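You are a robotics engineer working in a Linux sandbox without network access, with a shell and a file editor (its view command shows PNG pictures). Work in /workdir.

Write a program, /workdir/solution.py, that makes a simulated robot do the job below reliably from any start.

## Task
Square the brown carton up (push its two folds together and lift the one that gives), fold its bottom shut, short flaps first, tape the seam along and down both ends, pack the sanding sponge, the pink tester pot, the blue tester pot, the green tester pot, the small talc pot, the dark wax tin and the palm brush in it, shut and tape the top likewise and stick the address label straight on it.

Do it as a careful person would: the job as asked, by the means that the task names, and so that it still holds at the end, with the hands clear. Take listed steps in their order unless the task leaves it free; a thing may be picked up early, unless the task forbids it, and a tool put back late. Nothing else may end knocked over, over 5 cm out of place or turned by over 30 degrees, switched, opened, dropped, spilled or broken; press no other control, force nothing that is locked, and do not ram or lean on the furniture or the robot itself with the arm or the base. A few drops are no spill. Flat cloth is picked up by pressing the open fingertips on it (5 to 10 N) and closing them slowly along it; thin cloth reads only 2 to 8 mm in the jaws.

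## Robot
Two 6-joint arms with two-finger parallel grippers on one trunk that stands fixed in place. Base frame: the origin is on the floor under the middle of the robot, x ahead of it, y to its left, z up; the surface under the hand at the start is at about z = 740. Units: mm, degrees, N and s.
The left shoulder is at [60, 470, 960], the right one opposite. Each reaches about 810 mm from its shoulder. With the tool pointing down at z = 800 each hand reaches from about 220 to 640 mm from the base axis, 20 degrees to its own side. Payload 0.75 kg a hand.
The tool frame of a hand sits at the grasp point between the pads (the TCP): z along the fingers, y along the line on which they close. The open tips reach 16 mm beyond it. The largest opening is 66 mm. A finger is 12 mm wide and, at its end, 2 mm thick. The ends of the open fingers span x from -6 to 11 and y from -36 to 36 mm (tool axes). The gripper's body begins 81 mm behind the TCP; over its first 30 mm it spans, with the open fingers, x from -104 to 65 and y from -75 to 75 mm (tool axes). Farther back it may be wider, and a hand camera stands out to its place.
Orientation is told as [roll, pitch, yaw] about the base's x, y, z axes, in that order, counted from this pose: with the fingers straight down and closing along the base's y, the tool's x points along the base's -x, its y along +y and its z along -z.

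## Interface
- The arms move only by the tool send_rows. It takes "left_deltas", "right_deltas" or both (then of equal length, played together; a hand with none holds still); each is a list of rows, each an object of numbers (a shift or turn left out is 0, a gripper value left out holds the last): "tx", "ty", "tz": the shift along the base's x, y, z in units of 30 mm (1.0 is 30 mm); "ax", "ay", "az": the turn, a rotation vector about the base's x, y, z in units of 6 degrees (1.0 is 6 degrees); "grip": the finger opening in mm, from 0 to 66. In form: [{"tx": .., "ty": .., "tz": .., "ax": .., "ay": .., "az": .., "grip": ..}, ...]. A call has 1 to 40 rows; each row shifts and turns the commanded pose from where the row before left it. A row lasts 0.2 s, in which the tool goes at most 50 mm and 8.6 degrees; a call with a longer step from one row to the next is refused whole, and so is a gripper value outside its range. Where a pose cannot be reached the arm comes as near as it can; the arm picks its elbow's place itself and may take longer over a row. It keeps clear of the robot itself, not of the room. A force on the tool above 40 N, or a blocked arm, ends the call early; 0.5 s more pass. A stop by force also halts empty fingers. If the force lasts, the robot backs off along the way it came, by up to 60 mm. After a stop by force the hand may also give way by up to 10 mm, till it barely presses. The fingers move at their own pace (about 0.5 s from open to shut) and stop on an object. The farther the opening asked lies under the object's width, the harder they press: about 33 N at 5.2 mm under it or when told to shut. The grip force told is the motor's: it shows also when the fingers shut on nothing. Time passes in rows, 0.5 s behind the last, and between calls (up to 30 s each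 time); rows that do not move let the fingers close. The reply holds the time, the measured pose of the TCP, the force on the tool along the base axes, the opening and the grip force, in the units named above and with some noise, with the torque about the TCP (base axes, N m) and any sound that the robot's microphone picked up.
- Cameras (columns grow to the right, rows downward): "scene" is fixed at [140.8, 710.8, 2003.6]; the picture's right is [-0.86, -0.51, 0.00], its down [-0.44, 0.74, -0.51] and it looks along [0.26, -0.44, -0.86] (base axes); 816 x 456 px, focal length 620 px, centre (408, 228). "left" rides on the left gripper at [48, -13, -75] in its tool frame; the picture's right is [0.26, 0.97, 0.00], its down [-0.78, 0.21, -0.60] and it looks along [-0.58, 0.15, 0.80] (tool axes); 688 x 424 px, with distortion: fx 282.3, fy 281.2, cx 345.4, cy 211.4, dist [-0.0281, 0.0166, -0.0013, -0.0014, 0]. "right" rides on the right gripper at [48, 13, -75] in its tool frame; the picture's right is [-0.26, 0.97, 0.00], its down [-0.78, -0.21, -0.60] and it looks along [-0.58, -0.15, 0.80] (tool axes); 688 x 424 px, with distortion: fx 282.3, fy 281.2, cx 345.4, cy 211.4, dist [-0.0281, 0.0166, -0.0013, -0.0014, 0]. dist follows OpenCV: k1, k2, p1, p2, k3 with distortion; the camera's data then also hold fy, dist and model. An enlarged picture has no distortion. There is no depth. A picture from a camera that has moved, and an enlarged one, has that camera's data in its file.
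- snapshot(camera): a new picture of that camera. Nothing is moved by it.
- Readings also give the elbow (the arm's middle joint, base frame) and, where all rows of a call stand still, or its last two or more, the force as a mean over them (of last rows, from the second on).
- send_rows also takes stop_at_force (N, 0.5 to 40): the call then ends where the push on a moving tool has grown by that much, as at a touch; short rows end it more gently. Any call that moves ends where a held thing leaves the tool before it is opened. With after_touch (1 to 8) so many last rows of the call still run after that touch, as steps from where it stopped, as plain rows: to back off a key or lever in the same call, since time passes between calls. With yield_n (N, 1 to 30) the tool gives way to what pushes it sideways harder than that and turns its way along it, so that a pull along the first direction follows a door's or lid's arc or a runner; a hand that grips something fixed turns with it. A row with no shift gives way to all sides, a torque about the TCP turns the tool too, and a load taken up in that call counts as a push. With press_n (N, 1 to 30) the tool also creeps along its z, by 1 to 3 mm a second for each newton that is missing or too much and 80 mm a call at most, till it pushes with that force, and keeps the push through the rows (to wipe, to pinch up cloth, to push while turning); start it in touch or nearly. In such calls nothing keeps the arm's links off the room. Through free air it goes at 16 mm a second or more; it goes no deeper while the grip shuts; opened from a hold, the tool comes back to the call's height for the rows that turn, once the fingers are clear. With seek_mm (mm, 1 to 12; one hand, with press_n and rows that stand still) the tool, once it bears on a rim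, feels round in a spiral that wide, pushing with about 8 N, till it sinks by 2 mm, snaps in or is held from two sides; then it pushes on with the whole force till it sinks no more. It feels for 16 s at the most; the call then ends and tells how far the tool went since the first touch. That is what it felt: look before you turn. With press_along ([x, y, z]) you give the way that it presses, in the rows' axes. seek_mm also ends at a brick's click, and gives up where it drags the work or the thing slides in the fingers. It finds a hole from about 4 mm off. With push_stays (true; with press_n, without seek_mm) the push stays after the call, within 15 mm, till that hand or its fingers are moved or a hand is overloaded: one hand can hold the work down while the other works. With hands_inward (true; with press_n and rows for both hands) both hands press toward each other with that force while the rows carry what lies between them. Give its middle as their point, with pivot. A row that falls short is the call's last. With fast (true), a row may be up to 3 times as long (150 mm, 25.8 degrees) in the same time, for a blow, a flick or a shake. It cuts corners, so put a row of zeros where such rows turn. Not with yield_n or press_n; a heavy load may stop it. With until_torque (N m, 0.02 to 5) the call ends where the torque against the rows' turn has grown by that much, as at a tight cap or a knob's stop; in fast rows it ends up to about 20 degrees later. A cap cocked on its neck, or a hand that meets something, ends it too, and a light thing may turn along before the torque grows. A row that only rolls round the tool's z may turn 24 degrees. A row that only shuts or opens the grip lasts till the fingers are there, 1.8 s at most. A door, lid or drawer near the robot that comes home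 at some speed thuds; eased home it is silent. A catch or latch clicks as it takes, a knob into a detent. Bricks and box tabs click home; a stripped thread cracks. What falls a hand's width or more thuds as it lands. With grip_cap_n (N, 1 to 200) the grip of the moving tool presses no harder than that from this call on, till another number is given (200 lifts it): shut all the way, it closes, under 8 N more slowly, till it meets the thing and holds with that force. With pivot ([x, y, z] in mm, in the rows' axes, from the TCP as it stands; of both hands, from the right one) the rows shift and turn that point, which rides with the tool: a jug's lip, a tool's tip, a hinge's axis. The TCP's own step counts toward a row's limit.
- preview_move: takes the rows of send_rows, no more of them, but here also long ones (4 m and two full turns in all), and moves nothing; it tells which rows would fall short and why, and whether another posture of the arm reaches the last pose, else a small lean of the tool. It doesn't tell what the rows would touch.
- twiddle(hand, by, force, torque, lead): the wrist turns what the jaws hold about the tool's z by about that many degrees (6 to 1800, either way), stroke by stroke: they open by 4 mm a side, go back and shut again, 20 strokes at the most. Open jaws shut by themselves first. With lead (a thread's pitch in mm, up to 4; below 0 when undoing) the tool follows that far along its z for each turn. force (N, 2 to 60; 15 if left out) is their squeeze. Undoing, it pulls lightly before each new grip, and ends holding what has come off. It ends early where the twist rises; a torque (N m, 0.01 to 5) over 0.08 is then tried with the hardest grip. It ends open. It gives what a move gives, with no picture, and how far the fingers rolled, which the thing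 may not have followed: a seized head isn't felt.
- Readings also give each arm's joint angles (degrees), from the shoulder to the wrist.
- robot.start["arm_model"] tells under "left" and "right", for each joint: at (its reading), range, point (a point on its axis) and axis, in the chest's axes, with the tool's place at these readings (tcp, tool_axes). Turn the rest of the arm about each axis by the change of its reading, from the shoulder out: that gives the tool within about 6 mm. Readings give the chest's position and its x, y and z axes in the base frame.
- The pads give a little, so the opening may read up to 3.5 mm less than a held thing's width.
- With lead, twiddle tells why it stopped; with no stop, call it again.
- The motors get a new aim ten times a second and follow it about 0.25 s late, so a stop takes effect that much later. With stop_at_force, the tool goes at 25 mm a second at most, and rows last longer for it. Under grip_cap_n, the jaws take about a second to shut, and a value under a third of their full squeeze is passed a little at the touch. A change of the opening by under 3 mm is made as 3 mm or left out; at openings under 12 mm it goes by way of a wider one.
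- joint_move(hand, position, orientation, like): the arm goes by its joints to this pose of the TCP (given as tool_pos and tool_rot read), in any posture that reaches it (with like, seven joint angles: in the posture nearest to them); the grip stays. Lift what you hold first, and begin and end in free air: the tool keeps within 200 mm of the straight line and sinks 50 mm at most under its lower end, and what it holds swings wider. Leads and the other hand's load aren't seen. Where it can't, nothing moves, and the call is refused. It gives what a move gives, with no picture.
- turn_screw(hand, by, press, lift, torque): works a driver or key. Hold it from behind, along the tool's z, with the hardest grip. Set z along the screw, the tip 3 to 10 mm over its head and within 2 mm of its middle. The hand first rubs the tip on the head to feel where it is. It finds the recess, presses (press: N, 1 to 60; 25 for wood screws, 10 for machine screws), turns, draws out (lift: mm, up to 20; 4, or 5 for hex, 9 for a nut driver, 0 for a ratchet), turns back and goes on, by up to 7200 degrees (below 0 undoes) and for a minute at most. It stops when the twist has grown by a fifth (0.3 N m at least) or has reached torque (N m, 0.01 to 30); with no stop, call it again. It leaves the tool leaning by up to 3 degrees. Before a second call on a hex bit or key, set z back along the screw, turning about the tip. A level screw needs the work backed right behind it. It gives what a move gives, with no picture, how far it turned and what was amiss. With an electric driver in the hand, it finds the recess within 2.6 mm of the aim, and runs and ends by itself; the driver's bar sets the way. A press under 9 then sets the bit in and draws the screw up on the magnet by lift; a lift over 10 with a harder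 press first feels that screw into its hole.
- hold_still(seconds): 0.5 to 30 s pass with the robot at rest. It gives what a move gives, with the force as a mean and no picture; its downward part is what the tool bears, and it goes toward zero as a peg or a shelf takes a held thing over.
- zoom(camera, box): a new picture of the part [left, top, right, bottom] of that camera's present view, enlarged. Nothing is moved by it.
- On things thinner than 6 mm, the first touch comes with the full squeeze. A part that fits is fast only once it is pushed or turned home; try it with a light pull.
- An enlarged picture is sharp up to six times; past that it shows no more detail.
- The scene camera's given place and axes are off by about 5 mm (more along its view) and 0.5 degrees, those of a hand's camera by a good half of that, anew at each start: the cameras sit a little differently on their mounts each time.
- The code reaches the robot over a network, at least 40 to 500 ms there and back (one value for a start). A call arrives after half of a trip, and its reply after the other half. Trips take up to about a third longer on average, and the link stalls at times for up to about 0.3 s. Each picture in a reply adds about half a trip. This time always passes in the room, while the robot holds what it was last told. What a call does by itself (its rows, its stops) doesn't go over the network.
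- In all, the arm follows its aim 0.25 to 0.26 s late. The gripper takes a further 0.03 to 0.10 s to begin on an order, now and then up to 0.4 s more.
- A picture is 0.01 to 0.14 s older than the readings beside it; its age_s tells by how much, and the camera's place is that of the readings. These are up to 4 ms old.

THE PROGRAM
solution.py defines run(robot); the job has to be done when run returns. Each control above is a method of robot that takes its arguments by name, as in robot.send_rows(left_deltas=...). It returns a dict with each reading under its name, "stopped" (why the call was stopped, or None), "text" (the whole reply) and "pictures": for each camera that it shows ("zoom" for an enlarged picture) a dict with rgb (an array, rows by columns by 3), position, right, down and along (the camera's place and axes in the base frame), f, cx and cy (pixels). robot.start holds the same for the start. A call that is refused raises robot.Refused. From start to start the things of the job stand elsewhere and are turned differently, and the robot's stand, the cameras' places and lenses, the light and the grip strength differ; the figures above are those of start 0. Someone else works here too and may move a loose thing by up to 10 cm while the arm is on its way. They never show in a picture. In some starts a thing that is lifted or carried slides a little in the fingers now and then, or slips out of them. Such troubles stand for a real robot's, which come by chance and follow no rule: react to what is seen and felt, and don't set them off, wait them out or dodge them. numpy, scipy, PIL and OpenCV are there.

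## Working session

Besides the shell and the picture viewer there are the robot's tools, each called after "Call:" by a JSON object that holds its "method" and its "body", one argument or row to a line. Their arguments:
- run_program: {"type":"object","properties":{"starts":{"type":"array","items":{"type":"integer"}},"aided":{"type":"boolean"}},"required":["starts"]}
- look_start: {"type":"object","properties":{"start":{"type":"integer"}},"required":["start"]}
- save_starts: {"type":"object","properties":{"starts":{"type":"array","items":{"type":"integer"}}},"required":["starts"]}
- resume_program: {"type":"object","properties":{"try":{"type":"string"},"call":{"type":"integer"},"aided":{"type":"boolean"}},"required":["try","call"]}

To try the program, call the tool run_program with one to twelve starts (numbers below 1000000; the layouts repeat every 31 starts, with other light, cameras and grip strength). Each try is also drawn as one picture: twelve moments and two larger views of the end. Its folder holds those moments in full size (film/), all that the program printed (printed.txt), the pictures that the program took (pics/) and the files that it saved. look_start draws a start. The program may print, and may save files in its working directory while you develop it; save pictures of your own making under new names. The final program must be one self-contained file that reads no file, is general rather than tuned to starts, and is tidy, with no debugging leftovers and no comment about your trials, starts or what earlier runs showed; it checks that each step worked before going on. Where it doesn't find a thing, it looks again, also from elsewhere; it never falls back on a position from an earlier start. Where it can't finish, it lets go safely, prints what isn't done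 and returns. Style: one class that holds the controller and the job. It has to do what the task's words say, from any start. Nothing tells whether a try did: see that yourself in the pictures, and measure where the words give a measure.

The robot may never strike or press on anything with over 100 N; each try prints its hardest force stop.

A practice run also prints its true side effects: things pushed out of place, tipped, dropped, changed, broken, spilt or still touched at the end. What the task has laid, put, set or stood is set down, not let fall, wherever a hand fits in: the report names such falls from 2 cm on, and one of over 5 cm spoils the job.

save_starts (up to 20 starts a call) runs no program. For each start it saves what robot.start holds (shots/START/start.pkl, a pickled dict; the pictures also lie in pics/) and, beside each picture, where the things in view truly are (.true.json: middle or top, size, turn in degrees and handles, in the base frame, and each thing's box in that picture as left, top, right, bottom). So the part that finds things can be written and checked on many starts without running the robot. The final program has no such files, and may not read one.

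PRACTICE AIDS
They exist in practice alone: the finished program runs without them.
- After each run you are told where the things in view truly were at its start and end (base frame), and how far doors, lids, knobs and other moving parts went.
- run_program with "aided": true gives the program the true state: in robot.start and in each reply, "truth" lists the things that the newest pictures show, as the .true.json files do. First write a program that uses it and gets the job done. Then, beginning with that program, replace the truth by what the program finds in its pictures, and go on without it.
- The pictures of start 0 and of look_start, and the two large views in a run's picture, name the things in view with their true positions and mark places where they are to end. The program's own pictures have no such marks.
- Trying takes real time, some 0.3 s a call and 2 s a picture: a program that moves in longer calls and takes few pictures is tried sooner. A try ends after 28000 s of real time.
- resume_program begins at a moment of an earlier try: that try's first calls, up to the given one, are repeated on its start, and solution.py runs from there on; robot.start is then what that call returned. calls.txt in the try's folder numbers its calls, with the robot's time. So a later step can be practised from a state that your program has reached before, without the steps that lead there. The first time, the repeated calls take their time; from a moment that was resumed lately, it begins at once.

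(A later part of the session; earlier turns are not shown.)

Call:
{"method": "run_program", "body": {
  "starts": [0,4,6,19,9,13,3,11,1,15],
  "aided": true
}}

```text
start 0: the program ran to its end; ended at 1280 s after 667 calls; force stops 4, the hardest at 40 N; side effects: none; picture: runs/080_start0/film.png
truly, at the start (base frame, mm): brown carton middle [466.0, 40.0, 742.0], turned -84.0 degrees; sanding sponge middle [517.0, 231.0, 752.0], turned -39.0 degrees; brown carton inside top [417.0, 35.0, 828.0], turned -84.0 degrees; pink tester pot middle [483.0, 456.0, 762.0], turned 118.0 degrees; blue tester pot middle [331.0, 322.0, 762.0], turned 44.0 degrees; green tester pot middle [592.0, 429.0, 762.0], turned -174.0 degrees; small talc pot middle [499.0, 344.0, 762.0], turned -23.0 degrees; dark wax tin middle [393.0, 428.0, 753.0], turned -122.0 degrees; palm brush middle [426.0, 249.0, 761.0], turned -180.0 degrees; address label middle [571.0, -461.0, 815.0], turned -91.0 degrees; brown carton left bottom flap middle [368.0, 64.0, 749.0], turned to 0.0 degrees (shut 90.0, open 0.0); brown carton front bottom flap middle [368.0, 29.0, 742.0], turned to 0.0 degrees (shut 90.0, open 0.0); brown carton left wall middle [462.0, 75.0, 749.0], turned to 2.0 degrees (shut 90.0, open 0.0); brown carton back bottom flap middle [387.0, -140.0, 752.0], turned to 0.0 degrees (shut 90.0, open 0.0); brown carton back wall middle [486.0, -129.0, 752.0], turned to 178.0 degrees (shut 90.0, open 0.0); brown carton left top flap middle [557.0, 86.0, 749.0], turned to 0.0 degrees (shut 90.0, open 0.0)
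truly, at the end (base frame, mm): brown carton middle [479.0, 3.0, 797.0], turned -97.0 degrees; sanding sponge middle [344.0, -77.0, 760.0], turned 179.0 degrees; brown carton inside top [393.0, 14.0, 748.0], turned -97.0 degrees; pink tester pot middle [331.0, 2.0, 766.0], turned 87.0 degrees; blue tester pot middle [450.0, -14.0, 767.0], turned 77.0 degrees; green tester pot middle [397.0, -8.0, 767.0], turned 95.0 degrees; small talc pot middle [369.0, 33.0, 768.0], turned -106.0 degrees; dark wax tin middle [439.0, -76.0, 760.0], turned 95.0 degrees; palm brush middle [450.0, 244.0, 761.0], turned 178.0 degrees; address label middle [571.0, -461.0, 815.0], turned -91.0 degrees; brown carton right top flap middle [376.0, -127.0, 889.0], turned to -23.0 degrees (shut 90.0, open 0.0); brown carton back top flap middle [295.0, 20.0, 895.0], turned to -15.9 degrees (shut 90.0, open 0.0); brown carton front top flap middle [494.0, 2.0, 894.0], turned to -19.4 degrees (shut 90.0, open 0.0); brown carton right wall middle [377.0, -110.0, 797.0], turned to 87.7 degrees (shut 90.0, open 0.0); brown carton left top flap middle [410.0, 149.0, 889.0], turned to -23.3 degrees (shut 90.0, open 0.0); brown carton back wall middle [306.0, 19.0, 797.0], turned to 92.3 degrees (shut 90.0, open 0.0)
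truly, parts that move: brown carton left bottom flap turns from 90 (shut) to 0 (open) degrees: 0 at the start, -18.2 to 146.7 on the way, 89.7 at the end; brown carton front bottom flap turns from 90 (shut) to 0 (open) degrees: 0 at the start, -1.4 to 90.4 on the way, 90 at the end; brown carton left wall turns from 90 (shut) to 0 (open) degrees: 2 at the start, 2 to 135 on the way, 87.7 at the end; brown carton back bottom flap turns from 90 (shut) to 0 (open) degrees: 0 at the start, -1.5 to 90.4 on the way, 90 at the end; brown carton back wall turns from 90 (shut) to 0 (open) degrees: 178 at the start, 45 to 178 on the way, 92.3 at the end; brown carton left top flap turns from 90 (shut) to 0 (open) degrees: 0 at the start, -48.7 to 0 on the way, -23.3 at the end; brown carton right bottom flap turns from 90 (shut) to 0 (open) degrees: -0 at the start, -17.5 to 150.2 on the way, 89.7 at the end; brown carton right wall turns from 90 (shut) to 0 (open) degrees: 2 at the start, 2 to 135 on the way, 87.7 at the end
Trouble: the tape has not taken
Trouble: the tape has not taken
Trouble: stopped in row 15 (left hand): the force
Trouble: the palm brush is not in the hand

start 4: the program ran to its end; ended at 1018 s after 458 calls; force stops 2, the hardest at 40 N; side effects: none; picture: runs/080_start4/film.png
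truly, at the start (base frame, mm): sanding sponge middle [475.0, 435.0, 752.0], turned 151.0 degrees; brown carton inside top [297.0, 23.0, 828.0], turned -75.0 degrees; pink tester pot middle [547.0, 264.0, 762.0], turned -83.0 degrees; blue tester pot middle [547.0, 151.0, 762.0], turned 158.0 degrees; green tester pot middle [325.0, 410.0, 762.0], turned -167.0 degrees; small talc pot middle [248.0, 285.0, 762.0], turned 22.0 degrees; dark wax tin middle [356.0, 255.0, 753.0], turned -67.0 degrees; palm brush middle [450.0, 240.0, 761.0], turned -112.0 degrees; address label middle [444.0, -463.0, 815.0], turned -89.0 degrees; brown carton left wall middle [335.0, 70.0, 749.0], turned to 2.0 degrees (shut 90.0, open 0.0); brown carton left top flap middle [427.0, 95.0, 749.0], turned to 0.0 degrees (shut 90.0, open 0.0); brown carton left bottom flap middle [244.0, 44.0, 749.0], turned to 0.0 degrees (shut 90.0, open 0.0); brown carton front top flap middle [440.0, 62.0, 742.0], turned to 0.0 degrees (shut 90.0, open 0.0); brown carton front bottom flap middle [249.0, 10.0, 742.0], turned to 0.0 degrees (shut 90.0, open 0.0); brown carton back wall middle [390.0, -128.0, 752.0], turned to 178.0 degrees (shut 90.0, open 0.0); brown carton back top flap middle [485.0, -102.0, 752.0], turned to 0.0 degrees (shut 90.0, open 0.0)
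truly, at the end (base frame, mm): brown carton middle [298.0, 26.0, 881.0], turned 2.0 degrees; sanding sponge middle [475.0, 435.0, 752.0], turned 151.0 degrees; brown carton inside top [294.0, 113.0, 931.0], turned 2.0 degrees; pink tester pot middle [547.0, 264.0, 762.0], turned -83.0 degrees; blue tester pot middle [388.0, 355.0, 762.0], turned 158.0 degrees; green tester pot middle [325.0, 410.0, 762.0], turned -167.0 degrees; small talc pot middle [248.0, 285.0, 762.0], turned 22.0 degrees; dark wax tin middle [323.0, 251.0, 753.0], turned -33.0 degrees; palm brush middle [450.0, 240.0, 761.0], turned -112.0 degrees; address label middle [444.0, -463.0, 815.0], turned -89.0 degrees; rose apron middle [305.0, 690.0, 766.0], turned -90.0 degrees; rose apron middle [375.0, 690.0, 766.0], turned -90.0 degrees; cross rail middle [412.0, 580.0, 746.0], turned 0.0 degrees; rose apron middle [445.0, 690.0, 766.0], turned -90.0 degrees; drying board middle [412.0, 690.0, 747.0], turned -90.0 degrees; cross rail middle [412.0, 524.0, 746.0], turned 0.0 degrees
truly, parts that move: brown carton left wall turns from 90 (shut) to 0 (open) degrees: 2 at the start, 2 to 135 on the way, 91.9 at the end; brown carton left top flap turns from 90 (shut) to 0 (open) degrees: 0 at the start, 0 to 0 on the way, 0 at the end; brown carton left bottom flap turns from 90 (shut) to 0 (open) degrees: 0 at the start, -17.8 to 149.1 on the way, 90.9 at the end; brown carton front top flap turns from 90 (shut) to 0 (open) degrees: 0 at the start, 0 to 0 on the way, 0 at the end; brown carton front bottom flap turns from 90 (shut) to 0 (open) degrees: 0 at the start, -1.4 to 90.5 on the way, 90.2 at the end; brown carton back wall turns from 90 (shut) to 0 (open) degrees: 178 at the start,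 45 to 178 on the way, 92.3 at the end; brown carton back top flap turns from 90 (shut) to 0 (open) degrees: 0 at the start, 0 to 0 on the way, 0 at the end; brown carton back bottom flap turns from 90 (shut) to 0 (open) degrees: 0 at the start, -0.6 to 90.3 on the way, 89.2 at the end
Trouble: the tape has not taken
Trouble: the tape has not taken
Trouble: the tape has not taken
Not done: shut and tape the bottom; turn the carto

start 6: the program ran to its end; ended at 639 s after 297 calls; force stops 1, the hardest at 40 N; side effects: none; picture: runs/080_start6/film.png
truly, at the start (base frame, mm): sanding sponge middle [463.0, 418.0, 752.0], turned 6.0 degrees; brown carton inside top [242.0, -32.0, 828.0], turned -68.0 degrees; pink tester pot middle [306.0, 299.0, 762.0], turned 102.0 degrees; blue tester pot middle [436.0, 298.0, 762.0], turned -174.0 degrees; green tester pot middle [267.0, 189.0, 762.0], turned -129.0 degrees; small talc pot middle [331.0, 371.0, 762.0], turned 175.0 degrees; dark wax tin middle [218.0, 309.0, 753.0], turned -44.0 degrees; palm brush middle [396.0, 178.0, 761.0], turned -45.0 degrees; address label middle [447.0, -517.0, 815.0], turned -94.0 degrees; brown carton left top flap middle [362.0, 55.0, 749.0], turned to 0.0 degrees (shut 90.0, open 0.0); brown carton front top flap middle [379.0, 24.0, 742.0], turned to 0.0 degrees (shut 90.0, open 0.0); brown carton left wall middle [274.0, 19.0, 749.0], turned to 2.0 degrees (shut 90.0, open 0.0); brown carton left bottom flap middle [186.0, -17.0, 749.0], turned to 0.0 degrees (shut 90.0, open 0.0); brown carton back top flap middle [444.0, -133.0, 752.0], turned to 0.0 degrees (shut 90.0, open 0.0); brown carton back wall middle [353.0, -170.0, 752.0], turned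 to 178.0 degrees (shut 90.0, open 0.0); cross rail middle [362.0, 474.0, 746.0], turned 0.0 degrees
truly, at the end (base frame, mm): brown carton middle [370.0, 199.0, 881.0], turned -90.0 degrees; sanding sponge middle [463.0, 418.0, 752.0], turned 6.0 degrees; pink tester pot middle [306.0, 299.0, 762.0], turned 102.0 degrees; blue tester pot middle [440.0, 344.0, 762.0], turned -156.0 degrees; green tester pot middle [267.0, 189.0, 762.0], turned -129.0 degrees; small talc pot middle [331.0, 371.0, 762.0], turned 175.0 degrees; dark wax tin middle [218.0, 309.0, 753.0], turned -44.0 degrees; palm brush middle [375.0, 417.0, 759.0], turned -71.0 degrees; address label middle [447.0, -517.0, 815.0], turned -94.0 degrees; rose apron middle [255.0, 640.0, 766.0], turned -90.0 degrees; rose apron middle [325.0, 640.0, 766.0], turned -90.0 degrees; rose apron middle [395.0, 640.0, 766.0], turned -90.0 degrees; drying board middle [362.0, 640.0, 747.0], turned -90.0 degrees; cross rail middle [362.0, 530.0, 746.0], turned 0.0 degrees; rose apron middle [465.0, 640.0, 766.0], turned -90.0 degrees; cross rail middle [362.0, 474.0, 746.0], turned 0.0 degrees
truly, parts that move: brown carton left top flap turns from 90 (shut) to 0 (open) degrees: 0 at the start, 0 to 0 on the way, 0 at the end; brown carton front top flap turns from 90 (shut) to 0 (open) degrees: 0 at the start, 0 to 0 on the way, 0 at the end; brown carton left wall turns from 90 (shut) to 0 (open) degrees: 2 at the start, 2 to 135 on the way, 87.7 at the end; brown carton left bottom flap turns from 90 (shut) to 0 (open) degrees: 0 at the start, -16.9 to 148.4 on the way, 90.4 at the end; brown carton back top flap turns from 90 (shut) to 0 (open) degrees: 0 at the start, 0 to 0 on the way, 0 at the end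; brown carton back wall turns from 90 (shut) to 0 (open) degrees: 178 at the start, 45 to 178 on the way, 92.3 at the end; brown carton front bottom flap turns from 90 (shut) to 0 (open) degrees: 0 at the start, -1.5 to 90.3 on the way, 90.3 at the end; brown carton back bottom flap turns from 90 (shut) to 0 (open) degrees: 0 at the start, -1.1 to 90.3 on the way, 89.3 at the end
Trouble: the hand has missed the gun's handle
Trouble: the hand has missed the gun's handle
Trouble: the hand has missed the gun's handle
Not done: shut and tape the bottom; turn the carto

start 19: the program ran to its end; ended at 668 s after 304 calls; force stops 1, the hardest at 46 N; side effects: none; picture: runs/080_start19/film.png
truly, at the start (base frame, mm): sanding sponge middle [485.0, 250.0, 752.0], turned -97.0 degrees; brown carton inside top [230.0, 67.0, 828.0], turned -74.0 degrees; pink tester pot middle [224.0, 267.0, 762.0], turned 93.0 degrees; blue tester pot middle [309.0, 405.0, 762.0], turned 76.0 degrees; green tester pot middle [542.0, -66.0, 762.0], turned -38.0 degrees; small talc pot middle [223.0, 360.0, 762.0], turned -171.0 degrees; dark wax tin middle [324.0, 304.0, 753.0], turned 54.0 degrees; palm brush middle [411.0, 349.0, 761.0], turned -129.0 degrees; address label middle [401.0, -413.0, 815.0], turned -95.0 degrees; brown carton back wall middle [325.0, -82.0, 752.0], turned to 178.0 degrees (shut 90.0, open 0.0); brown carton back top flap middle [420.0, -54.0, 752.0], turned to 0.0 degrees (shut 90.0, open 0.0); brown carton front top flap middle [373.0, 109.0, 742.0], turned to 0.0 degrees (shut 90.0, open 0.0); brown carton left top flap middle [359.0, 142.0, 749.0], turned to 0.0 degrees (shut 90.0, open 0.0); brown carton left wall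 middle [268.0, 115.0, 749.0], turned to 2.0 degrees (shut 90.0, open 0.0); brown carton back bottom flap middle [231.0, -109.0, 752.0], turned to 0.0 degrees (shut 90.0, open 0.0); brown carton front bottom flap middle [183.0, 54.0, 742.0], turned to 0.0 degrees (shut 90.0, open 0.0)
truly, at the end (base frame, mm): brown carton middle [329.0, -97.0, 881.0], turned -28.0 degrees; sanding sponge middle [409.0, 470.0, 752.0], turned -96.0 degrees; brown carton inside top [370.0, -20.0, 931.0], turned -28.0 degrees; pink tester pot middle [224.0, 267.0, 762.0], turned 93.0 degrees; blue tester pot middle [309.0, 405.0, 762.0], turned 76.0 degrees; green tester pot middle [324.0, 528.0, 762.0], turned 112.0 degrees; small talc pot middle [223.0, 360.0, 762.0], turned -171.0 degrees; dark wax tin middle [294.0, 326.0, 753.0], turned 96.0 degrees; palm brush middle [411.0, 349.0, 761.0], turned -129.0 degrees; address label middle [401.0, -413.0, 815.0], turned -95.0 degrees; rose apron middle [255.0, 740.0, 766.0], turned -90.0 degrees; rose apron middle [325.0, 740.0, 766.0], turned -90.0 degrees; cross rail middle [362.0, 630.0, 746.0], turned 0.0 degrees; cross rail middle [362.0, 574.0, 746.0], turned 0.0 degrees; rose apron middle [395.0, 740.0, 766.0], turned -90.0 degrees; drying board middle [362.0, 740.0, 747.0], turned -90.0 degrees
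truly, parts that move: brown carton back wall turns from 90 (shut) to 0 (open) degrees: 178 at the start, 45 to 178 on the way, 92.3 at the end; brown carton back top flap turns from 90 (shut) to 0 (open) degrees: 0 at the start, 0 to 0 on the way, 0 at the end; brown carton front top flap turns from 90 (shut) to 0 (open) degrees: 0 at the start, 0 to 0.1 on the way, 0.1 at the end; brown carton left top flap turns from 90 (shut) to 0 (open) degrees: 0 at the start, 0 to 0 on the way, 0 at the end; brown carton left wall turns from 90 (shut) to 0 (open) degrees: 2 at the start, 2 to 135 on the way, 87.7 at the end; brown carton back bottom flap turns from 90 (shut) to 0 (open) degrees: 0 at the start, -1.5 to 90.3 on the way, 53.4 at the end; brown carton front bottom flap turns from 90 (shut) to 0 (open) degrees: 0 at the start, -1.4 to 90.5 on the way, 53.5 at the end; brown carton left bottom flap turns from 90 (shut) to 0 (open) degrees: 0 at the start, -18.5 to 153.3 on the way, 93.2 at the end
Trouble: the hand has missed the gun's handle
Trouble: the hand has missed the gun's handle
Trouble: the hand has missed the gun's handle
Not done: shut and tape the bottom; turn the carto

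start 9: the program ran to its end; ended at 782 s after 411 calls; force stops 2, the hardest at 40 N; side effects: none; picture: runs/080_start9/film.png
truly, at the start (base frame, mm): brown carton middle [427.0, 141.0, 742.0], turned -87.0 degrees; sanding sponge middle [427.0, 377.0, 752.0], turned 69.0 degrees; brown carton inside top [377.0, 139.0, 828.0], turned -87.0 degrees; pink tester pot middle [332.0, 340.0, 762.0], turned -96.0 degrees; blue tester pot middle [435.0, 478.0, 762.0], turned 137.0 degrees; green tester pot middle [331.0, 558.0, 762.0], turned 155.0 degrees; small talc pot middle [517.0, 519.0, 762.0], turned -69.0 degrees; dark wax tin middle [302.0, 414.0, 753.0], turned -56.0 degrees; palm brush middle [270.0, 278.0, 761.0], turned 70.0 degrees; address label middle [518.0, -369.0, 815.0], turned -87.0 degrees; brown carton back bottom flap middle [337.0, -34.0, 752.0], turned to 0.0 degrees (shut 90.0, open 0.0); brown carton front bottom flap middle [328.0, 136.0, 742.0], turned to 0.0 degrees (shut 90.0, open 0.0); brown carton left bottom flap middle [330.0, 171.0, 749.0], turned to 0.0 degrees (shut 90.0, open 0.0); brown carton back wall middle [436.0, -28.0, 752.0], turned to 178.0 degrees (shut 90.0, open 0.0); brown carton left wall middle [425.0, 176.0, 749.0], turned to 2.0 degrees (shut 90.0, open 0.0); brown carton back top flap middle [534.0, -23.0, 752.0], turned to 0.0 degrees (shut 90.0, open 0.0)
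truly, at the end (base frame, mm): brown carton middle [292.0, -21.0, 881.0], turned -16.0 degrees; sanding sponge middle [441.0, 382.0, 752.0], turned -174.0 degrees; brown carton inside top [316.0, 62.0, 931.0], turned -16.0 degrees; pink tester pot middle [323.0, 345.0, 762.0], turned -105.0 degrees; blue tester pot middle [435.0, 478.0, 762.0], turned 137.0 degrees; green tester pot middle [331.0, 558.0, 762.0], turned 155.0 degrees; small talc pot middle [517.0, 519.0, 762.0], turned -69.0 degrees; dark wax tin middle [302.0, 414.0, 753.0], turned -56.0 degrees; palm brush middle [410.0, 556.0, 761.0], turned 71.0 degrees; address label middle [518.0, -369.0, 815.0], turned -87.0 degrees; cross rail middle [462.0, 624.0, 746.0], turned 0.0 degrees; cross rail middle [462.0, 680.0, 746.0], turned 0.0 degrees
truly, parts that move: brown carton back bottom flap turns from 90 (shut) to 0 (open) degrees: 0 at the start, -1.4 to 90.4 on the way, 90.3 at the end; brown carton front bottom flap turns from 90 (shut) to 0 (open) degrees: 0 at the start, -1.5 to 90.4 on the way, 90.3 at the end; brown carton left bottom flap turns from 90 (shut) to 0 (open) degrees: 0 at the start, -19.8 to 149.7 on the way, 91.5 at the end; brown carton back wall turns from 90 (shut) to 0 (open) degrees: 178 at the start, 45 to 178 on the way, 92 at the end; brown carton left wall turns from 90 (shut) to 0 (open) degrees: 2 at the start, 2 to 135 on the way, 88 at the end; brown carton back top flap turns from 90 (shut) to 0 (open) degrees: 0 at the start, 0 to 1.3 on the way, 1.3 at the end; brown carton left top flap turns from 90 (shut) to 0 (open) degrees: 0 at the start, 0 to 0 on the way, 0 at the end; brown carton front top flap turns from 90 (shut) to 0 (open) degrees: 0 at the start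, 0 to 1.2 on the way, 0.2 at the end
Trouble: the tape has not taken
Trouble: the tape has not taken
Trouble: the tape has not taken
Not done: shut and tape the bottom; turn the carto

start 13: the program ran to its end; ended at 584 s after 296 calls; force stops 0; side effects: none; picture: runs/080_start13/film.png
truly, at the start (base frame, mm): brown carton middle [497.0, 155.0, 742.0], turned -90.0 degrees; sanding sponge middle [635.0, 355.0, 752.0], turned -87.0 degrees; brown carton inside top [447.0, 155.0, 828.0], turned -90.0 degrees; pink tester pot middle [465.0, 517.0, 762.0], turned -90.0 degrees; blue tester pot middle [392.0, 321.0, 762.0], turned -49.0 degrees; green tester pot middle [542.0, 340.0, 762.0], turned -78.0 degrees; small talc pot middle [397.0, 482.0, 762.0], turned 75.0 degrees; dark wax tin middle [477.0, 430.0, 753.0], turned -98.0 degrees; palm brush middle [585.0, 459.0, 761.0], turned -68.0 degrees; address label middle [572.0, -360.0, 815.0], turned -90.0 degrees; brown carton back bottom flap middle [398.0, -15.0, 752.0], turned to 0.0 degrees (shut 90.0, open 0.0); brown carton front bottom flap middle [398.0, 155.0, 742.0], turned to 0.0 degrees (shut 90.0, open 0.0); brown carton left bottom flap middle [402.0, 190.0, 749.0], turned to 0.0 degrees (shut 90.0, open 0.0); brown carton back wall middle [497.0, -15.0, 752.0], turned to 178.0 degrees (shut 90.0, open 0.0); cross rail middle [512.0, 624.0, 746.0], turned 0.0 degrees; brown carton left wall middle [497.0, 190.0, 749.0], turned to 2.0 degrees (shut 90.0, open 0.0)
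truly, at the end (base frame, mm): brown carton middle [484.0, -30.0, 881.0], turned 8.0 degrees; sanding sponge middle [635.0, 355.0, 752.0], turned -87.0 degrees; brown carton inside top [473.0, 56.0, 931.0], turned 8.0 degrees; pink tester pot middle [465.0, 517.0, 762.0], turned -90.0 degrees; blue tester pot middle [388.0, 394.0, 762.0], turned -19.0 degrees; green tester pot middle [542.0, 340.0, 762.0], turned -78.0 degrees; small talc pot middle [397.0, 482.0, 762.0], turned 75.0 degrees; dark wax tin middle [477.0, 430.0, 753.0], turned -98.0 degrees; palm brush middle [585.0, 459.0, 761.0], turned -68.0 degrees; address label middle [572.0, -360.0, 815.0], turned -90.0 degrees; cross rail middle [512.0, 624.0, 746.0], turned 0.0 degrees; cross rail middle [512.0, 680.0, 746.0], turned 0.0 degrees
truly, parts that move: brown carton back bottom flap turns from 90 (shut) to 0 (open) degrees: 0 at the start, -1.4 to 90.3 on the way, 53.5 at the end; brown carton front bottom flap turns from 90 (shut) to 0 (open) degrees: 0 at the start, -1.2 to 90.3 on the way, 53.4 at the end; brown carton left bottom flap turns from 90 (shut) to 0 (open) degrees: 0 at the start, -18.8 to 147.8 on the way, 90.2 at the end; brown carton back wall turns from 90 (shut) to 0 (open) degrees: 178 at the start, 45 to 178 on the way, 92.3 at the end; brown carton left wall turns from 90 (shut) to 0 (open) degrees: 2 at the start, 2 to 135 on the way, 87.7 at the end; brown carton left top flap turns from 90 (shut) to 0 (open) degrees: 0 at the start, 0 to 0 on the way, 0 at the end; brown carton right wall turns from 90 (shut) to 0 (open) degrees: 2 at the start, 2 to 135 on the way, 87.7 at the end; brown carton right bottom flap turns from 90 (shut) to 0 (open) degrees: -0 at the start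, -18.8 to 150.5 on the way, 91.4 at the end
Trouble: the hand has missed the gun's handle
Trouble: the carton is not to be seen
Trouble: the hand has missed the gun's handle
Not done: shut and tape the bottom; turn the carto

start 3: the program ran to its end; ended at 864 s after 392 calls; force stops 1, the hardest at 40 N; side effects: none; picture: runs/080_start3/film.png
truly, at the start (base frame, mm): brown carton middle [418.0, 109.0, 742.0], turned -86.0 degrees; sanding sponge middle [488.0, 319.0, 752.0], turned -6.0 degrees; brown carton inside top [369.0, 105.0, 828.0], turned -86.0 degrees; pink tester pot middle [324.0, 516.0, 762.0], turned 64.0 degrees; blue tester pot middle [363.0, 295.0, 762.0], turned 177.0 degrees; green tester pot middle [240.0, 81.0, 762.0], turned 88.0 degrees; small talc pot middle [275.0, 312.0, 762.0], turned -33.0 degrees; dark wax tin middle [332.0, 414.0, 753.0], turned -13.0 degrees; palm brush middle [534.0, 476.0, 761.0], turned 103.0 degrees; address label middle [471.0, -411.0, 815.0], turned -90.0 degrees; brown carton back bottom flap middle [333.0, -68.0, 752.0], turned to 0.0 degrees (shut 90.0, open 0.0); brown carton back wall middle [431.0, -60.0, 752.0], turned to 178.0 degrees (shut 90.0, open 0.0); brown carton front bottom flap middle [320.0, 102.0, 742.0], turned to 0.0 degrees (shut 90.0, open 0.0); brown carton left bottom flap middle [321.0, 137.0, 749.0], turned to 0.0 degrees (shut 90.0, open 0.0); brown carton left wall middle [415.0, 144.0, 749.0], turned to 2.0 degrees (shut 90.0, open 0.0); brown carton back top flap middle [530.0, -53.0, 752.0], turned to 0.0 degrees (shut 90.0, open 0.0)
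truly, at the end (base frame, mm): brown carton middle [336.0, -90.0, 881.0], turned -29.0 degrees; sanding sponge middle [488.0, 319.0, 752.0], turned -6.0 degrees; brown carton inside top [377.0, -14.0, 931.0], turned -29.0 degrees; pink tester pot middle [324.0, 516.0, 762.0], turned 64.0 degrees; blue tester pot middle [388.0, 342.0, 762.0], turned -143.0 degrees; green tester pot middle [399.0, 485.0, 762.0], turned 148.0 degrees; small talc pot middle [275.0, 312.0, 762.0], turned -33.0 degrees; dark wax tin middle [332.0, 414.0, 753.0], turned -13.0 degrees; palm brush middle [534.0, 476.0, 761.0], turned 103.0 degrees; address label middle [471.0, -411.0, 815.0], turned -90.0 degrees; rose apron middle [305.0, 740.0, 766.0], turned -90.0 degrees; rose apron middle [375.0, 740.0, 766.0], turned -90.0 degrees; cross rail middle [412.0, 630.0, 746.0], turned 0.0 degrees; cross rail middle [412.0, 574.0, 746.0], turned 0.0 degrees; rose apron middle [445.0, 740.0, 766.0], turned -90.0 degrees; drying board middle [412.0, 740.0, 747.0], turned -90.0 degrees
truly, parts that move: brown carton back bottom flap turns from 90 (shut) to 0 (open) degrees: 0 at the start, -0.9 to 90.4 on the way, 90.3 at the end; brown carton back wall turns from 90 (shut) to 0 (open) degrees: 178 at the start, 46 to 178 on the way, 92.3 at the end; brown carton front bottom flap turns from 90 (shut) to 0 (open) degrees: 0 at the start, -1 to 90.4 on the way, 90.3 at the end; brown carton left bottom flap turns from 90 (shut) to 0 (open) degrees: 0 at the start, -19.1 to 150.9 on the way, 92 at the end; brown carton left wall turns from 90 (shut) to 0 (open) degrees: 2 at the start, 2 to 134 on the way, 87.7 at the end; brown carton back top flap turns from 90 (shut) to 0 (open) degrees: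 0 at the start, 0 to 0 on the way, 0 at the end; brown carton left top flap turns from 90 (shut) to 0 (open) degrees: 0 at the start, 0 to 0 on the way, 0 at the end; brown carton right bottom flap turns from 90 (shut) to 0 (open) degrees: -0 at the start, -18.6 to 150.3 on the way, 91.9 at the end
Trouble: the tape has not taken
Trouble: the tape has not taken
Trouble: the hand has missed the gun's handle
Not done: shut and tape the bottom; turn the carto

start 11: the program ran to its end; ended at 705 s after 321 calls; force stops 3, the hardest at 40 N; side effects: none; picture: runs/080_start11/film.png
truly, at the start (base frame, mm): brown carton middle [411.0, 27.0, 742.0], turned -82.0 degrees; sanding sponge middle [585.0, 229.0, 752.0], turned -102.0 degrees; brown carton inside top [362.0, 20.0, 828.0], turned -82.0 degrees; pink tester pot middle [473.0, 328.0, 762.0], turned 84.0 degrees; blue tester pot middle [422.0, 233.0, 762.0], turned -136.0 degrees; green tester pot middle [376.0, 329.0, 762.0], turned -69.0 degrees; small talc pot middle [486.0, 448.0, 762.0], turned 139.0 degrees; dark wax tin middle [368.0, 420.0, 753.0], turned -72.0 degrees; palm brush middle [653.0, 337.0, 761.0], turned -95.0 degrees; address label middle [530.0, -466.0, 815.0], turned -96.0 degrees; brown carton front bottom flap middle [313.0, 13.0, 742.0], turned to 0.0 degrees (shut 90.0, open 0.0); brown carton left bottom flap middle [312.0, 49.0, 749.0], turned to 0.0 degrees (shut 90.0, open 0.0); brown carton left wall middle [406.0, 62.0, 749.0], turned to 2.0 degrees (shut 90.0, open 0.0); brown carton back bottom flap middle [337.0, -155.0, 752.0], turned to 0.0 degrees (shut 90.0, open 0.0); brown carton back wall middle [435.0, -141.0, 752.0], turned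 to 178.0 degrees (shut 90.0, open 0.0); brown carton front top flap middle [509.0, 41.0, 742.0], turned to 0.0 degrees (shut 90.0, open 0.0)
truly, at the end (base frame, mm): brown carton middle [371.0, -115.0, 881.0], turned -33.0 degrees; sanding sponge middle [563.0, 390.0, 752.0], turned 49.0 degrees; brown carton inside top [419.0, -42.0, 931.0], turned -33.0 degrees; pink tester pot middle [473.0, 328.0, 762.0], turned 84.0 degrees; blue tester pot middle [342.0, 263.0, 762.0], turned -143.0 degrees; green tester pot middle [376.0, 329.0, 762.0], turned -69.0 degrees; small talc pot middle [486.0, 448.0, 762.0], turned 139.0 degrees; dark wax tin middle [368.0, 420.0, 753.0], turned -72.0 degrees; palm brush middle [653.0, 337.0, 761.0], turned -95.0 degrees; address label middle [530.0, -466.0, 815.0], turned -96.0 degrees; rose apron middle [405.0, 690.0, 766.0], turned -90.0 degrees; rose apron middle [475.0, 690.0, 766.0], turned -90.0 degrees; cross rail middle [512.0, 580.0, 746.0], turned 0.0 degrees
truly, parts that move: brown carton front bottom flap turns from 90 (shut) to 0 (open) degrees: 0 at the start, -4.5 to 90.4 on the way, 90.2 at the end; brown carton left bottom flap turns from 90 (shut) to 0 (open) degrees: 0 at the start, -20.2 to 152 on the way, 92.6 at the end; brown carton left wall turns from 90 (shut) to 0 (open) degrees: 2 at the start, 2 to 135 on the way, 87.7 at the end; brown carton back bottom flap turns from 90 (shut) to 0 (open) degrees: 0 at the start, -8.2 to 90.3 on the way, 90.3 at the end; brown carton back wall turns from 90 (shut) to 0 (open) degrees: 178 at the start, 45 to 178 on the way, 92.3 at the end; brown carton front top flap turns from 90 (shut) to 0 (open) degrees: 0 at the start, 0 to 0.4 on the way, 0.4 at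 the end; brown carton left top flap turns from 90 (shut) to 0 (open) degrees: 0 at the start, 0 to 0 on the way, -0 at the end; brown carton right bottom flap turns from 90 (shut) to 0 (open) degrees: -0 at the start, -16.8 to 150 on the way, 91.3 at the end
Trouble: stopped in row 7 (left hand): the force 
Trouble: the hand has missed the gun's handle
Trouble: the tape has not taken
Not done: shut and tape the bottom; turn the carto

start 1: the program ran to its end; ended at 708 s after 357 calls; force stops 3, the hardest at 46 N; side effects: none; picture: runs/080_start1/film.png
truly, at the start (base frame, mm): brown carton middle [387.0, 10.0, 742.0], turned -76.0 degrees; sanding sponge middle [436.0, 295.0, 752.0], turned -83.0 degrees; brown carton inside top [339.0, -3.0, 828.0], turned -76.0 degrees; pink tester pot middle [253.0, 197.0, 762.0], turned 72.0 degrees; blue tester pot middle [363.0, 210.0, 762.0], turned 90.0 degrees; green tester pot middle [450.0, 200.0, 762.0], turned 109.0 degrees; small talc pot middle [298.0, 379.0, 762.0], turned 119.0 degrees; dark wax tin middle [340.0, 287.0, 753.0], turned -59.0 degrees; palm brush middle [417.0, 392.0, 761.0], turned 173.0 degrees; address label middle [436.0, -512.0, 815.0], turned -93.0 degrees; brown carton left wall middle [378.0, 44.0, 749.0], turned to 2.0 degrees (shut 90.0, open 0.0); brown carton left bottom flap middle [286.0, 20.0, 749.0], turned to 0.0 degrees (shut 90.0, open 0.0); brown carton front bottom flap middle [291.0, -15.0, 742.0], turned to 0.0 degrees (shut 90.0, open 0.0); brown carton left top flap middle [470.0, 67.0, 749.0], turned to 0.0 degrees (shut 90.0, open 0.0); brown carton front top flap middle [483.0, 34.0, 742.0], turned to 0.0 degrees (shut 90.0, open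 0.0); cross rail middle [412.0, 474.0, 746.0], turned 0.0 degrees
truly, at the end (base frame, mm): brown carton middle [340.0, -124.0, 881.0], turned -28.0 degrees; sanding sponge middle [438.0, 300.0, 752.0], turned -83.0 degrees; brown carton inside top [381.0, -47.0, 931.0], turned -28.0 degrees; pink tester pot middle [253.0, 197.0, 762.0], turned 72.0 degrees; blue tester pot middle [414.0, 230.0, 762.0], turned 72.0 degrees; green tester pot middle [451.0, 200.0, 762.0], turned 108.0 degrees; small talc pot middle [298.0, 379.0, 762.0], turned 119.0 degrees; dark wax tin middle [340.0, 287.0, 753.0], turned -59.0 degrees; palm brush middle [417.0, 392.0, 761.0], turned 173.0 degrees; address label middle [436.0, -512.0, 815.0], turned -93.0 degrees; rose apron middle [305.0, 640.0, 766.0], turned -90.0 degrees; rose apron middle [375.0, 640.0, 766.0], turned -90.0 degrees; drying board middle [412.0, 640.0, 747.0], turned -90.0 degrees; cross rail middle [412.0, 530.0, 746.0], turned 0.0 degrees; label feeder middle [462.0, -513.0, 777.0], turned -93.0 degrees; cross rail middle [412.0, 474.0, 746.0], turned 0.0 degrees
truly, parts that move: brown carton left wall turns from 90 (shut) to 0 (open) degrees: 2 at the start, 2 to 135 on the way, 87.7 at the end; brown carton left bottom flap turns from 90 (shut) to 0 (open) degrees: 0 at the start, -19.9 to 150.7 on the way, 91.4 at the end; brown carton front bottom flap turns from 90 (shut) to 0 (open) degrees: 0 at the start, -1.2 to 90.4 on the way, 90.2 at the end; brown carton left top flap turns from 90 (shut) to 0 (open) degrees: 0 at the start, 0 to 0 on the way, 0 at the end; brown carton front top flap turns from 90 (shut) to 0 (open) degrees: 0 at the start, 0 to 0 on the way, 0 at the end; brown carton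 back bottom flap turns from 90 (shut) to 0 (open) degrees: 0 at the start, -1.5 to 90.3 on the way, 90.3 at the end; brown carton back wall turns from 90 (shut) to 0 (open) degrees: 178 at the start, 45 to 178 on the way, 92.3 at the end; brown carton right wall turns from 90 (shut) to 0 (open) degrees: 2 at the start, 2 to 135 on the way, 87.7 at the end
Trouble: stopped in row 5 (right hand): the force
Trouble: the tape has not taken
Trouble: the tape has not taken
Not done: shut and tape the bottom; turn the carto

start 15: the program ran to its end; ended at 1011 s after 463 calls; force stops 3, the hardest at 40 N; side effects: none; picture: runs/080_start15/film.png
truly, at the start (base frame, mm): brown carton middle [407.0, 142.0, 742.0], turned -74.0 degrees; sanding sponge middle [554.0, 552.0, 752.0], turned 91.0 degrees; brown carton inside top [360.0, 128.0, 828.0], turned -74.0 degrees; pink tester pot middle [309.0, 329.0, 762.0], turned -132.0 degrees; blue tester pot middle [538.0, 374.0, 762.0], turned -96.0 degrees; green tester pot middle [447.0, 333.0, 762.0], turned 152.0 degrees; small talc pot middle [343.0, 461.0, 762.0], turned 30.0 degrees; dark wax tin middle [440.0, 421.0, 753.0], turned -58.0 degrees; palm brush middle [546.0, 442.0, 761.0], turned -111.0 degrees; address label middle [544.0, -372.0, 815.0], turned -92.0 degrees; brown carton front bottom flap middle [312.0, 115.0, 742.0], turned to 0.0 degrees (shut 90.0, open 0.0); brown carton back bottom flap middle [360.0, -49.0, 752.0], turned to 0.0 degrees (shut 90.0, open 0.0); brown carton left bottom flap middle [306.0, 149.0, 749.0], turned to 0.0 degrees (shut 90.0, open 0.0); brown carton back wall middle [455.0, -21.0, 752.0], turned to 178.0 degrees (shut 90.0, open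 0.0); brown carton left wall middle [397.0, 176.0, 749.0], turned to 2.0 degrees (shut 90.0, open 0.0); brown carton front top flap middle [502.0, 170.0, 742.0], turned to 0.0 degrees (shut 90.0, open 0.0)
truly, at the end (base frame, mm): brown carton middle [334.0, -72.0, 881.0], turned -29.0 degrees; sanding sponge middle [554.0, 552.0, 752.0], turned 91.0 degrees; brown carton inside top [376.0, 4.0, 931.0], turned -29.0 degrees; pink tester pot middle [309.0, 329.0, 762.0], turned -132.0 degrees; blue tester pot middle [538.0, 374.0, 762.0], turned -96.0 degrees; green tester pot middle [441.0, 378.0, 762.0], turned 121.0 degrees; small talc pot middle [343.0, 461.0, 762.0], turned 30.0 degrees; dark wax tin middle [440.0, 425.0, 753.0], turned -58.0 degrees; palm brush middle [546.0, 442.0, 761.0], turned -111.0 degrees; address label middle [544.0, -372.0, 815.0], turned -92.0 degrees; brown carton left bottom flap middle [309.0, 40.0, 932.0], turned to 91.3 degrees (shut 90.0, open 0.0); brown carton back bottom flap middle [402.0, 40.0, 937.0], turned to 90.3 degrees (shut 90.0, open 0.0); brown carton left wall middle [272.0, 62.0, 881.0], turned to 88.2 degrees (shut 90.0, open 0.0); brown carton front bottom flap middle [355.0, -34.0, 937.0], turned to 90.3 degrees (shut 90.0, open 0.0); brown carton back wall middle [423.0, 78.0, 881.0], turned to 91.8 degrees (shut 90.0, open 0.0); brown carton right bottom flap middle [448.0, -34.0, 932.0], turned to 92.3 degrees (shut 90.0, open 0.0)
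truly, parts that move: brown carton front bottom flap turns from 90 (shut) to 0 (open) degrees: 0 at the start, -1.3 to 90.5 on the way, 90.3 at the end; brown carton back bottom flap turns from 90 (shut) to 0 (open) degrees: 0 at the start, -1.1 to 90.4 on the way, 90.3 at the end; brown carton left bottom flap turns from 90 (shut) to 0 (open) degrees: 0 at the start, -18.4 to 149.7 on the way, 91.3 at the end; brown carton back wall turns from 90 (shut) to 0 (open) degrees: 178 at the start, 45 to 178 on the way, 91.8 at the end; brown carton left wall turns from 90 (shut) to 0 (open) degrees: 2 at the start, 2 to 135 on the way, 88.2 at the end; brown carton front top flap turns from 90 (shut) to 0 (open) degrees: 0 at the start, 0 to 1.2 on the way, 1.2 at the end; brown carton left top flap turns from 90 (shut) to 0 (open) degrees: 0 at the start, 0 to 0.1 on the way, 0 at the end; brown carton right bottom flap turns from 90 (shut) to 0 (open) degrees: -0 at the start, -18.8 to 150.4 on the way, 92.3 at the end
Trouble: the carton has not stayed square
Trouble: the tape has not taken
Trouble: the tape has not taken
Trouble: the tape has not taken
```

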